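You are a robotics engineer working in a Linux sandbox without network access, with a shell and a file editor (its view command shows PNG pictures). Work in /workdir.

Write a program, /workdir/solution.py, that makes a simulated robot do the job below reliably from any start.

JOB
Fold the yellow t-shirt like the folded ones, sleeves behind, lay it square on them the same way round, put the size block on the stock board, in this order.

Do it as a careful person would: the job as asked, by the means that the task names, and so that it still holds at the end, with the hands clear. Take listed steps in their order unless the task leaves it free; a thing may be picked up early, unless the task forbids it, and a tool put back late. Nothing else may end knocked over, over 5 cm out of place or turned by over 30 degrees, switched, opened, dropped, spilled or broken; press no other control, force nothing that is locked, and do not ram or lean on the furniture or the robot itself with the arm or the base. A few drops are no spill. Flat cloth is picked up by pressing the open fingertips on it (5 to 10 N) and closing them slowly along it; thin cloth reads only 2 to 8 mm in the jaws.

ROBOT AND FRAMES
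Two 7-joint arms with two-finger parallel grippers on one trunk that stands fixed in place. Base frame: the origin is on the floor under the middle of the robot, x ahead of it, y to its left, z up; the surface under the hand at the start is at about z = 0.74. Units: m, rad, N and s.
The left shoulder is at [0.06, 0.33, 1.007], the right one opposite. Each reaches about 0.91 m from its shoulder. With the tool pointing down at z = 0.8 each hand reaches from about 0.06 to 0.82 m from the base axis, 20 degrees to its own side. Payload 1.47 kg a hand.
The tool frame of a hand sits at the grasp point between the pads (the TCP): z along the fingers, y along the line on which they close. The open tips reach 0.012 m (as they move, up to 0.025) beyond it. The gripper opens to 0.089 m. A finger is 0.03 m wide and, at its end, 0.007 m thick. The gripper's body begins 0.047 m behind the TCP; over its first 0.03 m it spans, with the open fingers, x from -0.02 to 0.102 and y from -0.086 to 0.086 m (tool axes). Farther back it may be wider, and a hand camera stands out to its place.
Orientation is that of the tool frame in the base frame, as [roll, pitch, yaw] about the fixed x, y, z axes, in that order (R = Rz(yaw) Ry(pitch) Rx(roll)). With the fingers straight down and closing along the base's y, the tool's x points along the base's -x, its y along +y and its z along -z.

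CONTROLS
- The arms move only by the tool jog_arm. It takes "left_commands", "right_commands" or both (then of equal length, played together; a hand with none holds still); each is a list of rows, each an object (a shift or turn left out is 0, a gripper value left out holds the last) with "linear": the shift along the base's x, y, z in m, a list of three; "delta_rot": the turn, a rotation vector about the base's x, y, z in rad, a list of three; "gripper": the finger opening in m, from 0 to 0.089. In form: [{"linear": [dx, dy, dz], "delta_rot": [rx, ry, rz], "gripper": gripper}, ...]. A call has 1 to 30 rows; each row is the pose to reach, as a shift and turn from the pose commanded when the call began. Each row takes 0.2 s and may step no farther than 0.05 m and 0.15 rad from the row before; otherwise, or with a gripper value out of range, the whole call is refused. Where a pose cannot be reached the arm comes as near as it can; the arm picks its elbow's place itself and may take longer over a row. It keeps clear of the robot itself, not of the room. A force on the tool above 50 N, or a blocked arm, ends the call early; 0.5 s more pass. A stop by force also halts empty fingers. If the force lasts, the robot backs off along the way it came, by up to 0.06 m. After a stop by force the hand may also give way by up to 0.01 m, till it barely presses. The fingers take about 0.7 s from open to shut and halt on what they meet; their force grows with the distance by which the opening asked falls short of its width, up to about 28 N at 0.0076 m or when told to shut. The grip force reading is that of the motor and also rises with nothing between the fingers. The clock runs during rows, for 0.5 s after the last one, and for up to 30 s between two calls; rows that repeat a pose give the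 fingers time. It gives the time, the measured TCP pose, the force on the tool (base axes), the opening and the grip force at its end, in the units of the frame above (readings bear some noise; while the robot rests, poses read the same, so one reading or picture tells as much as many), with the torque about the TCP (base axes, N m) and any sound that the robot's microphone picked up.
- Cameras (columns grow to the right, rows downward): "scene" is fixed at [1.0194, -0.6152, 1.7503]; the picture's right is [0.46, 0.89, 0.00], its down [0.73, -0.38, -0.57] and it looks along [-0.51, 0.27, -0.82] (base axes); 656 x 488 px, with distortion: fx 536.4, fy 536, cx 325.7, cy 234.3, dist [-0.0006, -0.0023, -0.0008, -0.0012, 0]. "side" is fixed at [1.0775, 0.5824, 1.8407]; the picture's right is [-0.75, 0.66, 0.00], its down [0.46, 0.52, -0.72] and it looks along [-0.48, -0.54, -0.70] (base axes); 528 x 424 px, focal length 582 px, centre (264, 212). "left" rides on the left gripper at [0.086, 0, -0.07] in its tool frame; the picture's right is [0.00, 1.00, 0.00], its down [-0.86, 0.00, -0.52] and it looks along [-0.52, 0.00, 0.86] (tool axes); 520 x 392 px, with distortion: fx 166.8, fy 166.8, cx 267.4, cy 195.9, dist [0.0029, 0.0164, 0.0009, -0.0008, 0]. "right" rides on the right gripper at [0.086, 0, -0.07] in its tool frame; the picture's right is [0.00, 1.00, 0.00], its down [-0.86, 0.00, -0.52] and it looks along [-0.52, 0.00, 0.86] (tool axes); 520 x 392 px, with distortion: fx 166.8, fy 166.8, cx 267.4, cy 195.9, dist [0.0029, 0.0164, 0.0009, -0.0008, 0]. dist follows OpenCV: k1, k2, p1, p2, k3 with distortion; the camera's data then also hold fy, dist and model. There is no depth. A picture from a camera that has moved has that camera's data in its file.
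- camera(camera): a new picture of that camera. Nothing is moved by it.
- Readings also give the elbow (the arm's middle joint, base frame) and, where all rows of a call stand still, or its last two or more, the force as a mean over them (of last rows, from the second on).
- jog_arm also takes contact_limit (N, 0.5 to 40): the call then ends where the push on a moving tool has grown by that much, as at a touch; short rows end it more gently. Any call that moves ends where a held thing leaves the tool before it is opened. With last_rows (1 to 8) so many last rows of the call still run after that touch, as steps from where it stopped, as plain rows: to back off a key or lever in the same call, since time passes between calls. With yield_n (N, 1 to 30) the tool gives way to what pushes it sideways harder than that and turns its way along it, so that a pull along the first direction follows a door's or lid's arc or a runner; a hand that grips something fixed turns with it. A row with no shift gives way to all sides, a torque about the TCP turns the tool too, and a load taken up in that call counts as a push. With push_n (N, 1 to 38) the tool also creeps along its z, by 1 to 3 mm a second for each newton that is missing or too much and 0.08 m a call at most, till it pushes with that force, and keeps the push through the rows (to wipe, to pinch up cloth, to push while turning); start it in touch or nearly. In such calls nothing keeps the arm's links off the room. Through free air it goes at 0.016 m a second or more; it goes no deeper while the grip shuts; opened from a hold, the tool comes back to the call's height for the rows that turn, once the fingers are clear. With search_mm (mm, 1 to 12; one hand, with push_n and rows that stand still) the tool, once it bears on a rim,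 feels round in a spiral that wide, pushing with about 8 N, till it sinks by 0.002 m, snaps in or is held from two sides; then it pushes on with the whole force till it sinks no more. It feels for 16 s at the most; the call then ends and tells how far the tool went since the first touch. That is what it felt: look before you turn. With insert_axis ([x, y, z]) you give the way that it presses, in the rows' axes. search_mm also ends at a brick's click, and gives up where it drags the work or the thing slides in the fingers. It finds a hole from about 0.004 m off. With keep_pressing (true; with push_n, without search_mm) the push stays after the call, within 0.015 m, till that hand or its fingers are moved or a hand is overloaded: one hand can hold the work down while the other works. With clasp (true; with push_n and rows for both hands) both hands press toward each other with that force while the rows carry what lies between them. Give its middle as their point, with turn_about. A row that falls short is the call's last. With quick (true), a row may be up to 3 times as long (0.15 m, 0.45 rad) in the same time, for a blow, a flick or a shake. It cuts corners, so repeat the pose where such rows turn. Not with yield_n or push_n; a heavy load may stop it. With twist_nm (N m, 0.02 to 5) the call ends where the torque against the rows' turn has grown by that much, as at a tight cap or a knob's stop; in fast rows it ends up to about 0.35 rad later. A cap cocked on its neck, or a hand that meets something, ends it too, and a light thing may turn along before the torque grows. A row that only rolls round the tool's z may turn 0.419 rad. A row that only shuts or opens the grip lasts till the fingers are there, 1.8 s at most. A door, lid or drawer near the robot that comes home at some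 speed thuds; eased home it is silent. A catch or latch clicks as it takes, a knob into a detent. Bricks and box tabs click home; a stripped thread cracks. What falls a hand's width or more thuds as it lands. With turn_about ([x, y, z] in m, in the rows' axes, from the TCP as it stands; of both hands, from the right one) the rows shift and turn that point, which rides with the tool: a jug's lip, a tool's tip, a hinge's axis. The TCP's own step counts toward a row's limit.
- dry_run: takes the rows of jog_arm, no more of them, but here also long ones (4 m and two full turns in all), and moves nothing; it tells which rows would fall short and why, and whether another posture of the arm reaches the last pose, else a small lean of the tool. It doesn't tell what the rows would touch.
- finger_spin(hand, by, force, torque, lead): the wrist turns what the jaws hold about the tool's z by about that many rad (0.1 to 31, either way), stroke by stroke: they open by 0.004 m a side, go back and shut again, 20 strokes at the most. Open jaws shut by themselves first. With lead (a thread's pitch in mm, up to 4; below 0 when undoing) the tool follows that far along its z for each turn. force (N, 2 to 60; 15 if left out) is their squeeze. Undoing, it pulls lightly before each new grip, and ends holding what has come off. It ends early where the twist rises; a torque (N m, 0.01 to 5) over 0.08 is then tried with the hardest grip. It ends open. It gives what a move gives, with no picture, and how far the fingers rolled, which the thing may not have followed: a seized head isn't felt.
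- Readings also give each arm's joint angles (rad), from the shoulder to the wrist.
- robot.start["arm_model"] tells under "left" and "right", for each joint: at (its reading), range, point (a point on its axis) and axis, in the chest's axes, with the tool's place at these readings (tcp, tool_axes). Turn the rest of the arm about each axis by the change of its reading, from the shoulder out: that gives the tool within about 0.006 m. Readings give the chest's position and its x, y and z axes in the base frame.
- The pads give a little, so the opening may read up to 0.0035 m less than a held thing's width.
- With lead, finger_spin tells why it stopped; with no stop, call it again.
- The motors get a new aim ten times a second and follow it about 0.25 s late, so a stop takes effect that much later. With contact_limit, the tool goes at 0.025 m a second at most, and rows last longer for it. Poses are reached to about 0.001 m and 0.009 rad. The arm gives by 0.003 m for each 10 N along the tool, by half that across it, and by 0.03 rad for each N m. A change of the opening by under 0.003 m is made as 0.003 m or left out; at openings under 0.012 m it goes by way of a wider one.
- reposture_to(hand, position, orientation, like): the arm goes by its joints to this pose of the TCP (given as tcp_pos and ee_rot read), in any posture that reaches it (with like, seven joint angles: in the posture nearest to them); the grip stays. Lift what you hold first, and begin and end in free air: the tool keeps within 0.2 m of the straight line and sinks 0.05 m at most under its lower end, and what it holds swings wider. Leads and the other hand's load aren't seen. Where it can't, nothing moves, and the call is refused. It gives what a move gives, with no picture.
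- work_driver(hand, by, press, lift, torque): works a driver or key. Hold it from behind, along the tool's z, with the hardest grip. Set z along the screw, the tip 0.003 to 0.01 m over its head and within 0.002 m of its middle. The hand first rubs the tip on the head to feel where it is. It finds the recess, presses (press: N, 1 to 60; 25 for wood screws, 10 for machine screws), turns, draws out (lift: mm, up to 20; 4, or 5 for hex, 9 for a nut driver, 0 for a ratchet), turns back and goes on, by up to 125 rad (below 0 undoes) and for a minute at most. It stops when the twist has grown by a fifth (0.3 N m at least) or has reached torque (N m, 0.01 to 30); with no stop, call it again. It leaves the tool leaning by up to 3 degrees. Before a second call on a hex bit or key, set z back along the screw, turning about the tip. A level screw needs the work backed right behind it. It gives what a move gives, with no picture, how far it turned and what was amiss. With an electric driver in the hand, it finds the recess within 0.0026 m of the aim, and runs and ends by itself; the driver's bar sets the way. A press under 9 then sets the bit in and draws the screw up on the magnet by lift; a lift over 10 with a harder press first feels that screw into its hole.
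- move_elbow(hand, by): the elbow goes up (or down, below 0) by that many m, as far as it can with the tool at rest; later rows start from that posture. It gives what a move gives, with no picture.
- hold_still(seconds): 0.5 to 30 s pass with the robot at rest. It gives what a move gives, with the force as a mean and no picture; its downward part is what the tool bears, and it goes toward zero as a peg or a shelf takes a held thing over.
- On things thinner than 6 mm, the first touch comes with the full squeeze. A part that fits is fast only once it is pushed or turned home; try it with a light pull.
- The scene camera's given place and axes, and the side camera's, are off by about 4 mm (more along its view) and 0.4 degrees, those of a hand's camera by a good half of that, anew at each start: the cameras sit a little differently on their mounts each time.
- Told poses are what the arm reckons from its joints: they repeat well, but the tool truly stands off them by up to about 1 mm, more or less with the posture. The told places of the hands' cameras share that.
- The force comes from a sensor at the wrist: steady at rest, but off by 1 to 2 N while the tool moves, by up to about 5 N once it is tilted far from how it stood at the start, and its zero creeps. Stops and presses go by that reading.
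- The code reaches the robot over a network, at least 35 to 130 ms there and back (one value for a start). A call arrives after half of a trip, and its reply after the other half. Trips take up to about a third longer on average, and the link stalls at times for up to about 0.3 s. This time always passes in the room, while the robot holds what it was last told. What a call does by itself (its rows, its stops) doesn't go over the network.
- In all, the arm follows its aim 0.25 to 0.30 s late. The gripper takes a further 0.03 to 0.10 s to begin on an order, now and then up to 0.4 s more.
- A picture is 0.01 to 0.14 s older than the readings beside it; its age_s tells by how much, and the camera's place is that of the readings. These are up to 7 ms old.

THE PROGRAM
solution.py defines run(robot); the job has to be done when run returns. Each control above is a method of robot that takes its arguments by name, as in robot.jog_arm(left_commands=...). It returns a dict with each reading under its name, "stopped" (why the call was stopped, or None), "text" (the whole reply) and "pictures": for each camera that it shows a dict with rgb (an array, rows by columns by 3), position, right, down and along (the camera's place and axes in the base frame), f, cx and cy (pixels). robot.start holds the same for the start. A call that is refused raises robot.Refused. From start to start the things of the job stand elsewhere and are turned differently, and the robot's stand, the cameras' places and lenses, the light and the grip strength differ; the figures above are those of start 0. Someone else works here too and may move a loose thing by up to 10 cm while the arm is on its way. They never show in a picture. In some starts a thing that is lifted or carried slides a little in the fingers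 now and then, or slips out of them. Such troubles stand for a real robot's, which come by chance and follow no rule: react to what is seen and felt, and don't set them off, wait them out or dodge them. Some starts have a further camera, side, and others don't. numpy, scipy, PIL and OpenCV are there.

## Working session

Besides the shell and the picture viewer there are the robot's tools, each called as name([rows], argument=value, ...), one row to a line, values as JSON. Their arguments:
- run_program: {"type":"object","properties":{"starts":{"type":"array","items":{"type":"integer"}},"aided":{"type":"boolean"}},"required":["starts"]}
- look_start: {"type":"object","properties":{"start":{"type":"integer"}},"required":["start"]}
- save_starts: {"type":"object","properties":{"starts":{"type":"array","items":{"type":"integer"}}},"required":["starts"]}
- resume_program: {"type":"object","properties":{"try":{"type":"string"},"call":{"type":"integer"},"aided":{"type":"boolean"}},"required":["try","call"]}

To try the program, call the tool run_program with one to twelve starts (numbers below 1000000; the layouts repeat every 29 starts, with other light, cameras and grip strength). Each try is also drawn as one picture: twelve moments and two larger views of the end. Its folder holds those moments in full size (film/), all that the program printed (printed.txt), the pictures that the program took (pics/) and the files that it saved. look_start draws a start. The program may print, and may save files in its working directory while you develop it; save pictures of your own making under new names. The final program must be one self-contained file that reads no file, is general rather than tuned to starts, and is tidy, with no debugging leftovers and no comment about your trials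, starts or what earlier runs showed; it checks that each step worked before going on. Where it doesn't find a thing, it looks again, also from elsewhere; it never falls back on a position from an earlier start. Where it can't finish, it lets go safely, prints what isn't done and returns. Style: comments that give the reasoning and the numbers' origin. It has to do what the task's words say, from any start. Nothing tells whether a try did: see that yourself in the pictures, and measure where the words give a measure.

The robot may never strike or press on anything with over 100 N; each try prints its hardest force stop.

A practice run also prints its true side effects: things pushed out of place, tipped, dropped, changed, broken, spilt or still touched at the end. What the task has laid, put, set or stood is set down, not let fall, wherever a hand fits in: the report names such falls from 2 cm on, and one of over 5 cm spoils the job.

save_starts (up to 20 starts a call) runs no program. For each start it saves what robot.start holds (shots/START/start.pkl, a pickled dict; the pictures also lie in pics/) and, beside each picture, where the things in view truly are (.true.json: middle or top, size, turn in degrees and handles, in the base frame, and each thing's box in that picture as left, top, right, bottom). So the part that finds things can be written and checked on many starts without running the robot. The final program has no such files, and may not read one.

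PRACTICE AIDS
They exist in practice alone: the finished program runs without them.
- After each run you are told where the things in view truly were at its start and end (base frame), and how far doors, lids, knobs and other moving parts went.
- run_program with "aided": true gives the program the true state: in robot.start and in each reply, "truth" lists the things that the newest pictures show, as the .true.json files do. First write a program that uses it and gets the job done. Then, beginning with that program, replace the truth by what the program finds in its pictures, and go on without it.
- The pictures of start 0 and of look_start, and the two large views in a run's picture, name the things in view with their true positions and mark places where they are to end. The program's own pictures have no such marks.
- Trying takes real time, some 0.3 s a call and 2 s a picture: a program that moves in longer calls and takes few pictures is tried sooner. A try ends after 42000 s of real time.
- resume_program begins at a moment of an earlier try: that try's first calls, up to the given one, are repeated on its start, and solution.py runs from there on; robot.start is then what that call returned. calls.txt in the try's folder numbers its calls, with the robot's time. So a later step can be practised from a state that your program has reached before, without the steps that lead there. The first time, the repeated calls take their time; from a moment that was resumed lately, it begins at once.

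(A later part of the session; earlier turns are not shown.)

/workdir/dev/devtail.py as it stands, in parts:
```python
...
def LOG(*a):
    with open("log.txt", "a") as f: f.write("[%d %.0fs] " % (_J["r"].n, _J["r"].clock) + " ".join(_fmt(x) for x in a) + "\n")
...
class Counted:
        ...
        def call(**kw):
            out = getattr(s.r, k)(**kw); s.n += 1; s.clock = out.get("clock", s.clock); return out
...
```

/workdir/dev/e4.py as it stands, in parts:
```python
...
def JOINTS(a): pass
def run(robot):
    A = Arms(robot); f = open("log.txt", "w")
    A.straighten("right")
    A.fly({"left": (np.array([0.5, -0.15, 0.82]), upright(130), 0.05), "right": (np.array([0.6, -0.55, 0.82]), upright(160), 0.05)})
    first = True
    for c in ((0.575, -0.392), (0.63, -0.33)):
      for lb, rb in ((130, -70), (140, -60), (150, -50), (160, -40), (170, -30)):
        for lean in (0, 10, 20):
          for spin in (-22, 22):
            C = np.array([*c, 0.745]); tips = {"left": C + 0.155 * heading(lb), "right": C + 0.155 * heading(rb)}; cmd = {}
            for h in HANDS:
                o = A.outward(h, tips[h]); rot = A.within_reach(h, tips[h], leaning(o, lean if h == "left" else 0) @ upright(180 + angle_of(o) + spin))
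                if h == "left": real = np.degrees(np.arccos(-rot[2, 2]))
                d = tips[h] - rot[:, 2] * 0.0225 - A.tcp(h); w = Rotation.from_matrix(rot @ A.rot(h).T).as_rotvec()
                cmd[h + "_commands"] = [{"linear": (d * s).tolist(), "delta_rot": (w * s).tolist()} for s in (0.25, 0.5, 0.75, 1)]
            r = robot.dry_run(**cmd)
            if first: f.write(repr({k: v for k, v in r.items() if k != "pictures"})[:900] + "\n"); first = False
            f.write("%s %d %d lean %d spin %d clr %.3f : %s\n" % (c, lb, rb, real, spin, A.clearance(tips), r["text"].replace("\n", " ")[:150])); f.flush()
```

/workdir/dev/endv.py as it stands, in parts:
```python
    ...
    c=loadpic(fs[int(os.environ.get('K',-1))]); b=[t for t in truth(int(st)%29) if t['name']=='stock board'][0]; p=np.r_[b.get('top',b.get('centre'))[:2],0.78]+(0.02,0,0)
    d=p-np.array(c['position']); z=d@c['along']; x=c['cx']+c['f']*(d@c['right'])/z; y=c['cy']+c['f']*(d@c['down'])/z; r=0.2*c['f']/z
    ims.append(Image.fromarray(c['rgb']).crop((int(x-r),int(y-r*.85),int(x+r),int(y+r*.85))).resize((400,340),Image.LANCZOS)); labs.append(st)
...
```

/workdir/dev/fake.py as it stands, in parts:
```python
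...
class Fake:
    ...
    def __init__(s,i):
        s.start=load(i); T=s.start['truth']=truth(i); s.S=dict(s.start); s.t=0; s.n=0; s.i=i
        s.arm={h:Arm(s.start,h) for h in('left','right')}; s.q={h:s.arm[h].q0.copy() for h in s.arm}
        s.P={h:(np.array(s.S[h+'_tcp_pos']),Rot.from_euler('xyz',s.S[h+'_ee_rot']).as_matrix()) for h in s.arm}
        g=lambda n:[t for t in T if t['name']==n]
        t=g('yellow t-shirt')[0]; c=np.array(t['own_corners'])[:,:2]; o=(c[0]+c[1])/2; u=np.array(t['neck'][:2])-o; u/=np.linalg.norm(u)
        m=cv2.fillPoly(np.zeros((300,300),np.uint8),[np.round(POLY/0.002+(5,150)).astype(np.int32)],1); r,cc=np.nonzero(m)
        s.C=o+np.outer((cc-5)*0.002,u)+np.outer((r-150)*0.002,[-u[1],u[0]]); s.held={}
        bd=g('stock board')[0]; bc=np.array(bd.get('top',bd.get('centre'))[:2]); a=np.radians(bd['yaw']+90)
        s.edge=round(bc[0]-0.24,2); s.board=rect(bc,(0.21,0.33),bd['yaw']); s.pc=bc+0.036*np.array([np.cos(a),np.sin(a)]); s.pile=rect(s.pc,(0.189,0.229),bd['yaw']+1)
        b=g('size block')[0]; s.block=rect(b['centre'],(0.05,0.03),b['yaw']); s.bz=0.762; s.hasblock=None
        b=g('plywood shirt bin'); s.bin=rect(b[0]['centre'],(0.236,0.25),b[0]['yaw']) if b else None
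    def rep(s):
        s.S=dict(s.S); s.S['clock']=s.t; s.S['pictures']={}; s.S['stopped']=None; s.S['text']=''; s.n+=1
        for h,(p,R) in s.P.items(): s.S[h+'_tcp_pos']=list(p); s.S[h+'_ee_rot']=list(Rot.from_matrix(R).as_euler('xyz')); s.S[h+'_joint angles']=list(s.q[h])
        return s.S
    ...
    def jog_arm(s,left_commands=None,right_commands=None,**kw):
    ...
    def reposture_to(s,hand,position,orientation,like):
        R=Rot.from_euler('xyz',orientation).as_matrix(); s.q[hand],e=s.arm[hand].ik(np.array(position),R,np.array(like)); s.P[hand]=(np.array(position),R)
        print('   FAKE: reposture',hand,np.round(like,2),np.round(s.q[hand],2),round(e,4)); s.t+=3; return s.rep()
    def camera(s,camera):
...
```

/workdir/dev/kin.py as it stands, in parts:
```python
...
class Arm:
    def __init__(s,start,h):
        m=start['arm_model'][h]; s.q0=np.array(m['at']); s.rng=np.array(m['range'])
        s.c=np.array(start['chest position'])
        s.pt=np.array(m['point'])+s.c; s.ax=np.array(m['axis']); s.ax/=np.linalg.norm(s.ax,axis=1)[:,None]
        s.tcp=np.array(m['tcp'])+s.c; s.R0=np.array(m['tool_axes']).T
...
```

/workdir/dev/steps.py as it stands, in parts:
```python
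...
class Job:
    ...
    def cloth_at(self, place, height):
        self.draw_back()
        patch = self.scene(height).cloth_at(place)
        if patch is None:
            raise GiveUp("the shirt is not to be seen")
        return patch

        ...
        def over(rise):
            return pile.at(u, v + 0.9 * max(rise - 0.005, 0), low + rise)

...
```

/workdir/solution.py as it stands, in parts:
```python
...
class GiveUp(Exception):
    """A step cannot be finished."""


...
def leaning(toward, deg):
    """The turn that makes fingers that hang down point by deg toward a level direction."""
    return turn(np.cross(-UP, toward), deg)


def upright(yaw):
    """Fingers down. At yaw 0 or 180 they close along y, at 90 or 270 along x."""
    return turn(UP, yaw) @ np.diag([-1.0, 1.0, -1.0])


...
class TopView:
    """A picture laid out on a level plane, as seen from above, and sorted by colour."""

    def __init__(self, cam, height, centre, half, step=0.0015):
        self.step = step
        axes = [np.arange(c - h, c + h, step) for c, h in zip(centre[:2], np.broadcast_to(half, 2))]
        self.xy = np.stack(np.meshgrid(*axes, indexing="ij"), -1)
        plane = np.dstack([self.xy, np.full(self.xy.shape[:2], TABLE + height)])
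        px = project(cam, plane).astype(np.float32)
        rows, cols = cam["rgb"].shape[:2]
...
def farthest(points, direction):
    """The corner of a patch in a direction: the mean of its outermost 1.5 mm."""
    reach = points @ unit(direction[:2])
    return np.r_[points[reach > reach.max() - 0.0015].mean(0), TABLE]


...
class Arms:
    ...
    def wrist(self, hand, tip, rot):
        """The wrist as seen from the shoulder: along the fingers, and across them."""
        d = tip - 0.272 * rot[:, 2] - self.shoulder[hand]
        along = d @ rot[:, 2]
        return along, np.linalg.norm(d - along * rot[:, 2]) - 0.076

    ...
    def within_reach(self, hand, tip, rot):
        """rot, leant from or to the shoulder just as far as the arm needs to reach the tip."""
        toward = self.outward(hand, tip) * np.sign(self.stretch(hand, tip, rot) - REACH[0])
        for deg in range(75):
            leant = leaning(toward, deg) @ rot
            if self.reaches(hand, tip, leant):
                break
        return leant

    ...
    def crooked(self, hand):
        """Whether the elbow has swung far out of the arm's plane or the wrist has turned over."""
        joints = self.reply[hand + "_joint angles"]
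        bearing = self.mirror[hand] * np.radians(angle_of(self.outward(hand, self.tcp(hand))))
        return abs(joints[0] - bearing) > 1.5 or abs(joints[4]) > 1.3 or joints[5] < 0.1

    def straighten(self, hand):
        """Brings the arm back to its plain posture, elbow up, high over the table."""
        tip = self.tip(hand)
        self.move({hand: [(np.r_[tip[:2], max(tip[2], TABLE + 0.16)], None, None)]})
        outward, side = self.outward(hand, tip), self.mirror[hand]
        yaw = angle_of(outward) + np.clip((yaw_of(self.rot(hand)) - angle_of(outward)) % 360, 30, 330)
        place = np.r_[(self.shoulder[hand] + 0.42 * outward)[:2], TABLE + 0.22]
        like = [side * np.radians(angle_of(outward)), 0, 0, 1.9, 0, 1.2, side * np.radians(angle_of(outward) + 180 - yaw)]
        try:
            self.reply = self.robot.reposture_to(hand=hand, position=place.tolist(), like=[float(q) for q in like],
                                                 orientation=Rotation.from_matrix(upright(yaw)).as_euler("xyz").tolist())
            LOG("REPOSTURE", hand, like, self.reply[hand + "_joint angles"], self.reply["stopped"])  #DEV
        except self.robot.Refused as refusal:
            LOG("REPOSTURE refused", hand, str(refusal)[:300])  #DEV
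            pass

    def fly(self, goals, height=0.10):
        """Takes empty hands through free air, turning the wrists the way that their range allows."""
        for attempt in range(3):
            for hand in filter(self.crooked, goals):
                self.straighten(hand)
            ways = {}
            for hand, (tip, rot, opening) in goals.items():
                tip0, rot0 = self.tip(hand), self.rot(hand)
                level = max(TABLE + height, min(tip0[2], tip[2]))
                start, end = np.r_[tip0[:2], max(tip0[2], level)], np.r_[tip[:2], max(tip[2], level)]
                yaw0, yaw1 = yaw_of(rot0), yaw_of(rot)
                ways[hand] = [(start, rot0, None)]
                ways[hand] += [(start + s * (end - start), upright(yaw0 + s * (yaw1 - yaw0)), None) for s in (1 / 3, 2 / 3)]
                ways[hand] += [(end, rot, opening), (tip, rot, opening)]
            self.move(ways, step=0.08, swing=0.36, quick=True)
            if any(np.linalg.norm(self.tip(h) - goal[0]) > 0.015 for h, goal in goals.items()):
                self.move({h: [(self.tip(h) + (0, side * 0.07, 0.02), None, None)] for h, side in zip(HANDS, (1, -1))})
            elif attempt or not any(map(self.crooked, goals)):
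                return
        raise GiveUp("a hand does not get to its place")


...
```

View /workdir/dev/m2.png

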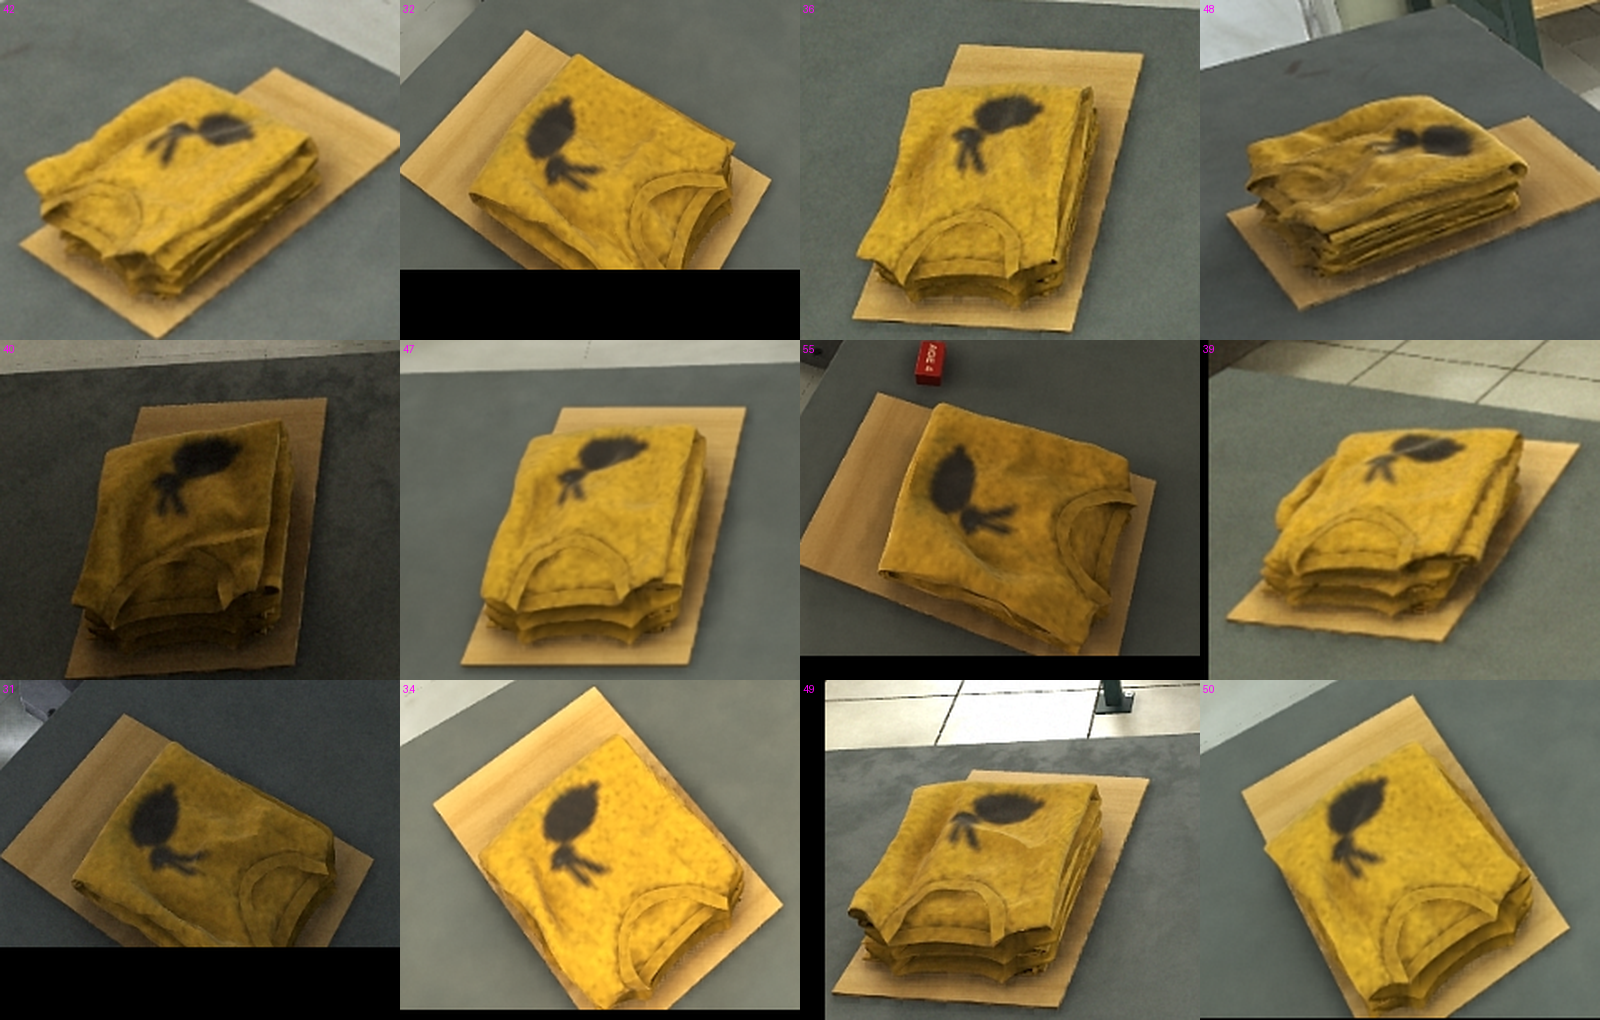

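```bash
cd /workdir; cat > dev/core.py <<'E'
"""Folds the yellow t-shirt, lays it on the folded ones and puts the size block on the stock board.

The shirt lies face down. A fold only comes out straight when two hands carry the cloth side by
side, toward the robot or away from it, so the shirt is turned on the table between the folds:

  1. turn it until its collar points to the right;
  2. fold the near side and then the far side, each with its sleeve, onto its back;
  3. turn the strip until its collar points at the robot;
  4. fold the shoulders over onto the hem: the front is now on top, the collar at the far end;
  5. draw the bundle up onto the pile by its right edge;
  6. set the block down on the free end of the board.

Lengths are in m, angles in degrees; a height counts from the table top.
"""
from collections import namedtuple
from itertools import product

import cv2
import numpy as np
from scipy.spatial import cKDTree
from scipy.spatial.transform import Rotation

HANDS = ("left", "right")
UP = np.array([0.0, 0.0, 1.0])
TABLE = 0.74            # z of the table top, as given
HALF_FINGER = 0.015     # a finger is 0.03 wide
NEAREST = 0.24          # least x for low fingertips: the robot's foot plate ends at 0.2
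TOLERANCE = 0.025       # what the job allows in size and at the edges

# Heights of the shirt as it lies loose, and of the block. They choose the plane on which a
# picture is laid out and the point from which the fingers feel their way down.
OPEN, STRIP, BUNDLE, BLOCK = 0.003, 0.006, 0.012, 0.022

# The arm's links, from arm_model. The wrist is the point where the forearm's joints meet.
UPPER_ARM, FOREARM, FOREARM_KINK = 0.298, 0.351, 12.7
WRIST_TO_TIPS, WRIST_OFFSET = 0.272, 0.076
REACH = (0.17, 0.64)    # shoulder to wrist: from the elbow's stop to 9 mm short of a straight arm


class GiveUp(Exception):
    """A step cannot be finished."""


# ---------------------------------------------------------------------------- geometry

def heading(deg):
    return np.array([np.cos(np.radians(deg)), np.sin(np.radians(deg)), 0.0])


def angle_of(v):
    return float(np.degrees(np.arctan2(v[1], v[0])))


def wrap(deg):
    return (deg + 180.0) % 360.0 - 180.0


def on_table(point):
    return np.array([point[0], point[1], TABLE])


def apart(a, b):
    """The distance between two points as seen from above."""
    return float(np.hypot(a[0] - b[0], a[1] - b[1]))


def turn(axis, deg):
    return Rotation.from_rotvec(np.asarray(axis, float) * np.radians(deg)).as_matrix()


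def leaning(toward, deg):
    """The turn that makes fingers that hang down point by deg toward a level direction."""
    return turn(np.cross(-UP, toward), deg)


def upright(yaw):
    """Fingers down. At yaw 0 or 180 they close along y, at 90 or 270 along x."""
    return turn(UP, yaw) @ np.diag([-1.0, 1.0, -1.0])


def yaw_of(rot):
    """The tool's yaw without its lean, in -20..340: the last joint's stop lies near that seam."""
    swing = Rotation.align_vectors([-UP], [rot[:, 2]])[0].as_matrix()
    return (angle_of(-(swing @ rot)[:, 0]) + 20.0) % 360.0 - 20.0


def tip_length(opening):
    """How far the fingertips stand beyond the TCP: they swing on an arc from 0.012 to 0.025."""
    return np.interp(opening, [0, 0.03, 0.05, 0.07, 0.089], [0.025, 0.0245, 0.0225, 0.018, 0.012])


def tip_drop(rot):
    """How far the low corner of a leaning fingertip lies under its middle."""
    return HALF_FINGER * abs(rot[2, 0])


class Frame:
    """A level frame on the table: u along a thing (to a shirt's collar), v to the left of that."""

    def __init__(self, origin, angle):
        self.origin, self.angle = on_table(origin), float(angle)
        self.u, self.v = heading(angle), heading(angle + 90.0)

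    def at(self, u, v, height=0.0):
        return self.origin + u * self.u + v * self.v + height * UP

    def local(self, points):
        d = np.asarray(points)[..., :2] - self.origin[:2]
        return np.stack([d @ self.u[:2], d @ self.v[:2]], -1)

    def shifted(self, shift):
        return Frame(self.origin + shift, self.angle)

    def toward(self, other, share):
        return Frame(self.origin + share * (other.origin - self.origin),
                     self.angle + share * wrap(other.angle - self.angle))


# ------------------------------------------------------------------------------ vision

def project(cam, points):
    """The pixels of points, with OpenCV's lens model; what is behind or beside falls far outside."""
    d = np.asarray(points, float) - cam["position"]
    depth = np.maximum(d @ cam["along"], 1e-3)
    x, y = np.clip(d @ cam["right"] / depth, -3, 3), np.clip(d @ cam["down"] / depth, -3, 3)
    k1, k2, p1, p2, k3 = cam.get("dist", np.zeros(5))
    r2 = x * x + y * y
    gain = 1 + r2 * (k1 + r2 * (k2 + r2 * k3))
    xd = x * gain + 2 * p1 * x * y + p2 * (r2 + 2 * x * x)
    yd = y * gain + p1 * (r2 + 2 * y * y) + 2 * p2 * x * y
    return np.stack([cam["cx"] + cam["f"] * xd, cam["cy"] + cam.get("fy", cam["f"]) * yd], -1)


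def grown(mask, size):
    return cv2.dilate(mask.astype(np.uint8), np.ones((size, size))) > 0


def despeckled(mask):
    return cv2.morphologyEx(mask.astype(np.uint8), cv2.MORPH_OPEN, np.ones((3, 3))) > 0


# points fill a patch and holes are those of another colour (a print). The outline runs round it;
# edge is the part of that which borders on the table, so that no arm hides anything there.
Patch = namedtuple("Patch", "points holes outline edge area in_view")

# A folded shirt or the pile: the frame in its middle, its length, its widths along it, its patch.
Folded = namedtuple("Folded", "frame length widths patch")


class TopView:
    """A picture laid out on a level plane, as seen from above, and sorted by colour."""

    def __init__(self, cam, height, centre, half, step=0.001):
        self.step = step
        axes = [np.arange(c - h, c + h, step) for c, h in zip(centre[:2], np.broadcast_to(half, 2))]
        self.xy = np.stack(np.meshgrid(*axes, indexing="ij"), -1)
        plane = np.dstack([self.xy, np.full(self.xy.shape[:2], TABLE + height)])
        px = project(cam, plane).astype(np.float32)
        rows, cols = cam["rgb"].shape[:2]
        self.seen = ((px >= 1) & (px <= (cols - 2, rows - 2))).all(2)
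        smooth = cv2.GaussianBlur(cam["rgb"].astype(np.float32), (0, 0), 0.7) + 1
        self.rgb = cv2.remap(smooth, px[..., 0], px[..., 1], cv2.INTER_LINEAR,
                             borderMode=cv2.BORDER_REPLICATE)
        self.sort_colours()

    def sort_colours(self):
        # The table is grey, so dividing by its colour takes out the light and the camera's cast.
        # Blue over green is then about 0.3 on the cloth, 0.6 on wood and 1 on the table, and green
        # over red about 0.7 on cloth and wood and 0.2 on the block. The limits lie in between.
        rgb = self.rgb
        plain = self.seen & (rgb.min(2) > 0.68 * rgb.max(2)) & (rgb.min(2) > 40)
        grey = np.median(rgb[plain], 0) if plain.sum() > 200 else np.full(3, 100.0)
        r, g, b = np.moveaxis(rgb / grey, 2, 0)
        yellowish = self.seen & (g > 0.55 * r)
        self.table = self.seen & (b > 0.75 * r) & (g > 0.4) & (g < 1.55)
        # A blurred edge is halfway to its neighbour's colour, which differs for table and wood.
        core = despeckled(yellowish & (b < 0.44 * g))
        halfway = np.where(grown(self.table, 9), 0.57, 0.5)
        self.cloth = core | (grown(core, 5) & yellowish & (b < halfway * g))
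        self.wood = despeckled(yellowish & (b < 0.7 * r) & (g > 0.5) & ~self.cloth)
        self.red = despeckled(self.seen & (g < 0.48 * r) & (b < 0.48 * r) & (r > 0.35))

    def patches(self, mask, least_area, gap=5):
        """Each connected patch of a mask, the largest first. Gaps of so many cells are bridged."""
        shut = cv2.morphologyEx(mask.astype(np.uint8), cv2.MORPH_CLOSE, np.ones((gap, gap)))
        contours = cv2.findContours(shut, cv2.RETR_EXTERNAL, cv2.CHAIN_APPROX_NONE)[0]
        in_view = cv2.erode(self.seen.astype(np.uint8), np.ones((5, 5)), borderValue=0) > 0
        clear = in_view & grown(self.table, 9)
        found = []
        for contour in sorted(contours, key=cv2.contourArea, reverse=True):
            area = cv2.contourArea(contour) * self.step ** 2
            if area > least_area:
                inside = cv2.drawContours(np.zeros_like(shut), [contour], 0, 1, -1) > 0
                rim = contour[:, 0, 1], contour[:, 0, 0]
                found.append(Patch(self.xy[inside], self.xy[inside & (shut == 0)], self.xy[rim],
                                   self.xy[rim][clear[rim]], area, in_view[rim].all()))
        return found

    def cloth_at(self, place, least_area=0.01, whole=False):
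        """The nearest patch of cloth within 0.1 of a place (as far as a thing is moved), or None."""
        def distance(patch):
            return np.linalg.norm(patch.points - place[:2], axis=1).min()

        patch = min(self.patches(self.cloth, least_area), key=distance, default=None)
        return patch if patch and distance(patch) < 0.1 and (patch.in_view or not whole) else None

    def near_edge(self, before, y):
        """x of the table's edge: the last long line across the robot's front short of x = before."""
        xs, cols = self.xy[2:-2, 0, 0], abs(self.xy[0, :, 1] - y) < 0.4
        jump = np.median(np.abs(np.log(self.rgb[4:, cols] / self.rgb[:-4, cols])).sum(2), 1)
        lines = xs[(jump > 0.5) & (xs < before + 0.02) & (jump >= np.roll(jump, 1))]
        return lines.max() if len(lines) else before


def match(outline, edge, frame, turning=True):
    """Lays an outline (u, v) on the edge points seen, starting from frame, and gives its frame.

    Points farther off than a scale that shrinks to two pixels count less and less, so that
    creases and whatever else lies beside the shirt do not pull the fit.
    """
    tree = cKDTree(outline)
    along = np.roll(outline, -3, 0) - np.roll(outline, 3, 0)
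    normals = along[:, ::-1] * (1, -1) / (np.linalg.norm(along, axis=1, keepdims=True) + 1e-9)
    for scale in np.geomspace(0.05, 0.004, 20):
        points = frame.local(edge)
        gaps, nearest = tree.query(points)
        normal, weight = normals[nearest], 1 / (1 + (gaps / scale) ** 2)
        rows = np.c_[normal, turning * (points[:, 0] * normal[:, 1] - points[:, 1] * normal[:, 0])]
        misses = ((points - outline[nearest]) * normal).sum(1)
        du, dv, spin = np.linalg.lstsq(rows * weight[:, None], misses * weight, rcond=1e-3)[0]
        frame = Frame(frame.at(du, dv), frame.angle + np.degrees(spin))
    LOG("   match", frame, len(gaps), np.percentile(gaps, [50, 90, 100]))  #DEV
    return frame


def corner(points, direction):
    """The corner of a patch in a direction: the mean of its outermost 1.5 mm."""
    reach = points @ direction / np.linalg.norm(direction)
    return points[reach > reach.max() - 0.0015].mean(0)


def sides(frame, points, lo, hi):
    """Rows of (u, v of the right edge, v of the left edge) for twelve slices across a patch."""
    u, v = frame.local(points).T
    cuts = np.linspace(lo, hi, 13)
    slices = [((a + b) / 2, v[(u >= a) & (u < b)]) for a, b in zip(cuts, cuts[1:])]
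    return np.array([(middle, s.min(), s.max()) for middle, s in slices if len(s)])


def square_up(patch, angle, span=(0.1, 0.85)):
    """Measures a patch whose two sides run about along angle, over that span of its length."""
    frame = Frame(patch.points.mean(0), angle)
    for _ in range(3):
        u = frame.local(patch.points)[:, 0]
        edges = sides(frame, patch.points, *(u.min() + np.ptp(u) * np.array(span)))
        slope, offset = np.polyfit(edges[:, 0], edges[:, 1:].mean(1), 1)
        frame = Frame(frame.at((u.min() + u.max()) / 2, offset), frame.angle + angle_of((1, slope)))
    return Folded(frame, np.ptp(frame.local(patch.points)[:, 0]), edges[:, 2] - edges[:, 1], patch)


def open_shirt(patch):
    """The frame and the length of a shirt that lies open."""
    centre = patch.points.mean(0)
    sample = patch.points[::7] - centre

    def cells(points):
        return tuple((points / 0.005 + 100).astype(int).clip(0, 199).T)

    covered = np.zeros((200, 200), bool)
    covered[cells(patch.points - centre)] = True

    def symmetry(angle):
        across = heading(angle + 90)[:2]
        return covered[cells(sample - 2 * np.outer(sample @ across, across))].mean()

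    # The axis is the line of symmetry, and the widest part, the sleeves, is at the collar's end.
    angle = max(np.arange(0.0, 180.0, 2.0), key=symmetry)
    u, v = Frame(centre, angle).local(patch.points).T
    if u[abs(v) > 0.85 * abs(v).max()].mean() < 0:
        angle += 180
    # The side seams are straight in the half below the sleeves.
    return square_up(patch, angle, (0.05, 0.48))[:2]


# ------------------------------------------------------------------------------ motion

class Arms:
    """Moves the hands. A pose is (point between the fingertips, rotation, opening); None holds."""

    def __init__(self, robot):
        self.robot, self.reply = robot, robot.start
        chest, model = np.array(robot.start["chest position"]), robot.start["arm_model"]
        self.shoulder = {h: chest + model[h]["point"][0] for h in HANDS}
        self.mirror = {h: np.sign(model[h]["axis"][0][2]) for h in HANDS}
        self.opening = {h: self.width(h) for h in HANDS}

    def tcp(self, hand):
        return np.array(self.reply[hand + "_tcp_pos"])

    def rot(self, hand):
        return Rotation.from_euler("xyz", self.reply[hand + "_ee_rot"]).as_matrix()

    def width(self, hand):
        return self.reply[hand + "_width"]

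    def tip(self, hand):
        return self.tcp(hand) + self.rot(hand)[:, 2] * tip_length(self.opening[hand])

    # ---- what the arms can reach

    def outward(self, hand, place):
        return heading(angle_of(place - self.shoulder[hand]))

    def pointing(self, hand, place, lean=0.0):
        """Fingers down and leant outward, the camera on their far side: the wrist's mid-range."""
        outward = self.outward(hand, place)
        return leaning(outward, lean) @ upright(180 + angle_of(outward))

    def wrist(self, hand, tip, rot):
        """The wrist as seen from the shoulder: along the fingers, and across them."""
        d = tip - WRIST_TO_TIPS * rot[:, 2] - self.shoulder[hand]
        along = d @ rot[:, 2]
        return along, np.linalg.norm(d - along * rot[:, 2]) - WRIST_OFFSET

    def reaches(self, hand, tip, rot):
        return REACH[0] <= np.hypot(*self.wrist(hand, tip, rot)) <= REACH[1]

    def within_reach(self, hand, tip, rot):
        """rot, leant from or to the shoulder just as far as the arm needs to reach the tip."""
        toward = self.outward(hand, tip) * np.sign(np.hypot(*self.wrist(hand, tip, rot)) - REACH[0])
        for deg in range(75):
            leant = leaning(toward, deg) @ rot
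            if self.reaches(hand, tip, leant):
                break
        return leant

    def wrist_bent(self, hand, tip, rot):
        """rot, leant to the shoulder until the wrist is bent by 14 degrees: straight, it flips over."""
        for deg in range(45):
            leant = leaning(-self.outward(hand, tip), deg) @ rot
            along, across = self.wrist(hand, tip, leant)
            span = np.hypot(along, across)
            cosine = (FOREARM ** 2 + span ** 2 - UPPER_ARM ** 2) / (2 * FOREARM * span)
            forearm = np.degrees(np.arccos(np.clip(cosine, -1, 1))) + FOREARM_KINK
            if angle_of((along, across)) - forearm > 14:
                break
        return leant

    def level_tips(self, hand, tip, yaw):
        """Fingers down, leant for reach. A lean along the closing line lifts one of the two
        fingertips off the table, so it counts four times as much as one about that line."""
        for cost in range(0, 80, 2):
            for along, sx, sy in product(range(0, cost // 4 + 1, 2), (1, -1), (1, -1)):
                about = min(cost - 4 * along, 36)
                rot = upright(yaw) @ turn((0, 1, 0), sy * about) @ turn((1, 0, 0), sx * along)
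                if self.reaches(hand, tip, rot):
                    return rot
        return self.within_reach(hand, tip, upright(yaw))

    def clearance(self, tips):
        """How near, seen from above, either hand's fingertips come to the other arm."""
        gaps = []
        for hand, other in (HANDS, HANDS[::-1]):
            arm, point = ((tips[h] - self.shoulder[other])[:2] for h in (other, hand))
            gaps.append(np.linalg.norm(point - arm * np.clip(point @ arm / (arm @ arm), 0, 1)))
        return min(gaps)

    # ---- moves

    def play(self, paths, **options):
        """Runs one pose a row, 30 rows a call. Gives False if a call was stopped early."""
        for first in range(0, len(next(iter(paths.values()))), 30):
            commands = {}
            ends = {}  #DEV
            for hand, path in paths.items():
                place, rot0 = self.tcp(hand), self.rot(hand)
                rows = commands[hand + "_commands"] = []
                for tip, rot, opening in path[first:first + 30]:
                    self.opening[hand] = float(np.clip(opening, 0.0, 0.089))
                    rows.append({"linear": (tip - rot[:, 2] * tip_length(opening) - place).tolist(),
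                                 "delta_rot": Rotation.from_matrix(rot @ rot0.T).as_rotvec().tolist(),
                                 "gripper": self.opening[hand]})
                ends[hand] = tip - rot[:, 2] * tip_length(opening)  #DEV
            self.reply = self.robot.jog_arm(**commands, **options)
            JOINTS(self, ends)  #DEV
            if self.reply["stopped"]:
                return False
        return True

    def move(self, ways, step=0.045, swing=0.14, **options):
        """Goes through each hand's poses together, in rows of at most step (m) and swing (rad).

        A row lasts 0.2 s, so step sets the speed; the defaults lie just under a row's limits.
        """
        paths = {h: [] for h in ways}
        last = {h: (self.tip(h), self.rot(h), self.opening[h]) for h in ways}
        for poses in zip(*ways.values()):
            legs, count = {}, 1
            for hand, (tip, rot, opening) in zip(ways, poses):
                tip0, rot0, opening0 = last[hand]
                rot = self.within_reach(hand, tip, rot0 if rot is None else rot)
                opening = opening0 if opening is None else opening
                spin = Rotation.from_matrix(rot @ rot0.T).as_rotvec()
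                # The limit holds for the TCP, which also moves as the tool turns about its tips.
                travel = (np.linalg.norm(tip - tip0) + tip_length(0) * np.linalg.norm(spin)
                          + abs(tip_length(opening) - tip_length(opening0)))
                count = max(count, int(np.ceil(max(travel / step, np.linalg.norm(spin) / swing))))
                legs[hand] = (tip0, tip - tip0, rot0, spin, opening0, opening - opening0)
                last[hand] = (tip, rot, opening)
            for hand, (tip0, shift, rot0, spin, opening0, wider) in legs.items():
                paths[hand] += [(tip0 + s * shift, Rotation.from_rotvec(s * spin).as_matrix() @ rot0,
                                 opening0 + s * wider) for s in np.arange(1, count + 1) / count]
        return self.play(paths, **options)

    def lift(self, hands, height):
        self.move({h: [(self.tip(h) + height * UP, None, None)] for h in hands}, step=0.03)

    def touch_down(self, hand, height):
        """Lowers a hand to that height at most. Tells whether it met something on the way."""
        # 4 N is twice the force reading's error in motion.
        goal = on_table(self.tip(hand)) + height * UP
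        return not self.move({hand: [(goal, None, None)]}, step=0.004, contact_limit=4)

    def crooked(self, hand):
        """Whether the elbow has swung far out of the arm's plane or the wrist has turned over."""
        joints = self.reply[hand + "_joint angles"]
        bearing = self.mirror[hand] * np.radians(angle_of(self.outward(hand, self.tcp(hand))))
        return abs(joints[0] - bearing) > 1.5 or abs(joints[4]) > 1.3 or joints[5] < 0.1

    def straighten(self, hand):
        """Brings the arm back to its plain posture, elbow up, before a joint runs into its stop."""
        # reposture_to may sink by 0.05, and the things on the table are 0.07 high at the most.
        self.lift([hand], max(TABLE + 0.16 - self.tip(hand)[2], 0))
        bearing, side = angle_of(self.outward(hand, self.tip(hand))), self.mirror[hand]
        twist = np.clip((yaw_of(self.rot(hand)) - bearing) % 360, 30, 330)
        place = on_table(self.shoulder[hand] + 0.42 * heading(bearing)) + 0.22 * UP
        like = np.array([side * np.radians(bearing), 0, 0, 1.9, 0, 1.2, side * np.radians(180 - twist)])
        angles = Rotation.from_matrix(upright(bearing + twist)).as_euler("xyz")
        try:
            self.reply = self.robot.reposture_to(hand=hand, position=place.tolist(),
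                                                 orientation=angles.tolist(), like=like.tolist())
            LOG("REPOSTURE", hand, self.reply["stopped"])  #DEV
        except self.robot.Refused:
            LOG("REPOSTURE refused", hand)  #DEV
            pass  # Nothing has moved; the flight that follows is checked in any case.

    def fly(self, goals, height=0.10):
        """Takes empty hands through free air, above the 0.05 of the bin and the pile."""
        for attempt in range(3):
            for hand in filter(self.crooked, goals):
                self.straighten(hand)
            ways = {}
            for hand, (tip, rot, opening) in goals.items():
                tip0, rot0 = self.tip(hand), self.rot(hand)
                level = max(TABLE + height, min(tip0[2], tip[2]))
                start, end = np.r_[tip0[:2], max(tip0[2], level)], np.r_[tip[:2], max(tip[2], level)]
                # Two poses in between make the wrist turn the way round that its range allows.
                yaw0, yaw1 = yaw_of(rot0), yaw_of(rot)
                between = [(start + s * (end - start), upright(yaw0 + s * (yaw1 - yaw0)), None)
                           for s in (1 / 3, 2 / 3)]
                ways[hand] = [(start, rot0, None), *between, (end, rot, opening), (tip, rot, opening)]
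            self.move(ways, step=0.08, swing=0.36, quick=True)
            if any(np.linalg.norm(self.tip(h) - goal[0]) > 0.015 for h, goal in goals.items()):
                # A hand that falls short is held off by the other arm or by a joint: make room.
                self.move({h: [(self.tip(h) + (0, side * 0.07, 0.02), None, None)]
                           for h, side in zip(HANDS, (1, -1))})
            elif attempt or not any(map(self.crooked, goals)):
                return
        raise GiveUp("a hand does not get to its place")

    def draw_back(self):
        """Takes the hands out of the scene camera's way: up, over the table's edge, 0.3 apart."""
        goals, middle = {}, np.mean([self.tip(h)[1] for h in HANDS])
        for hand, side in zip(HANDS, (1, -1)):
            tip = self.tip(hand)
            if tip[0] > 0.40 or tip[2] < TABLE + 0.15:
                y = middle + side * max(side * (tip[1] - middle), 0.15)
                goals[hand] = (np.array([0.36, y, TABLE + 0.18]), upright(yaw_of(self.rot(hand))), None)
        if goals:
            self.fly(goals)

    def stand_aside(self, hand):
        """Parks a hand before its own shoulder, out of the other one's way."""
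        place = np.array([0.33, self.shoulder[hand][1] * 1.1, TABLE + 0.22])
        self.fly({hand: (place, upright(180), None)}, 0.14)

    def retire(self):
        """Sets down whatever is still held, lets go of it and takes the hands clear."""
        for hand in HANDS:
            if self.width(hand) > self.opening[hand] + 0.001:
                self.touch_down(hand, OPEN)
                self.move({hand: [(self.tip(hand), None, self.width(hand) + 0.02)] * 3}, step=1)
        for hand in HANDS:
            self.stand_aside(hand)


class Eyes:
    """Takes the pictures. The scene camera finds things; the hands' cameras measure them closely."""

    def __init__(self, arms):
        self.arms = arms
        # The scene camera's told place is a little off, which shifts all that it sees. Each close
        # look at a corner that it has seen too corrects this offset.
        self.offset = np.zeros(3)

    def picture(self, camera):
        return self.arms.robot.camera(camera=camera)["pictures"][camera]

    def scene(self, height):
        """All of the table that the hands reach, in cells of about one pixel."""
        cam = self.picture("scene")
        return TopView({**cam, "position": cam["position"] + self.offset}, height,
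                       (0.62, -0.25), (0.42, 0.72), 0.002)

    def from_above(self, hand, place, distance):
        """A picture by a hand's camera from that far straight above a place."""
        # The camera looks 31 degrees back at the fingers. A lean of 13 puts the place midway
        # between the fingers and the picture's rim. From the open tips it sits at (0.086, 0, -0.082).
        rot = self.arms.pointing(hand, place, 13)
        self.arms.fly({hand: (place + distance * UP - rot @ (0.086, 0, -0.082), rot, 0.089)}, 0.14)
        return self.picture(hand)

    def search(self, what, height, pick):
        """What pick finds in the scene camera's view or else, part by part, from high over the table."""
        arms = self.arms
        arms.draw_back()
        found = pick(self.scene(height))
        for hand, bearing in (("right", 5), ("right", -35), ("right", 35), ("left", -15)):
            if found is None:
                LOG("SEARCH", what, hand, bearing)  #DEV
                place = on_table(arms.shoulder[hand] + 0.55 * heading(bearing))
                arms.stand_aside(HANDS[hand == "left"])
                found = pick(TopView(self.from_above(hand, place, 0.5), height, place, 0.45, 0.002))
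                arms.stand_aside(hand)
        if found is None:
            raise GiveUp(what + " is not to be seen")
        return found

    def cloth_at(self, place, height, whole=False):
        return self.search("the shirt", height, lambda view: view.cloth_at(place, whole=whole))

    def close_up(self, place, height, distance):
        """The whole patch of cloth at a place as the right hand sees it, else from farther off."""
        for extra in (0, 0.12):
            view = TopView(self.from_above("right", place, distance + extra), height, place, 0.25 + extra)
            patch = view.cloth_at(place, whole=True)
            if patch:
                return patch
            LOG("CLOSE UP missed", place)  #DEV
        return self.cloth_at(place, height, whole=True)
E
```

```text
(no output)
```

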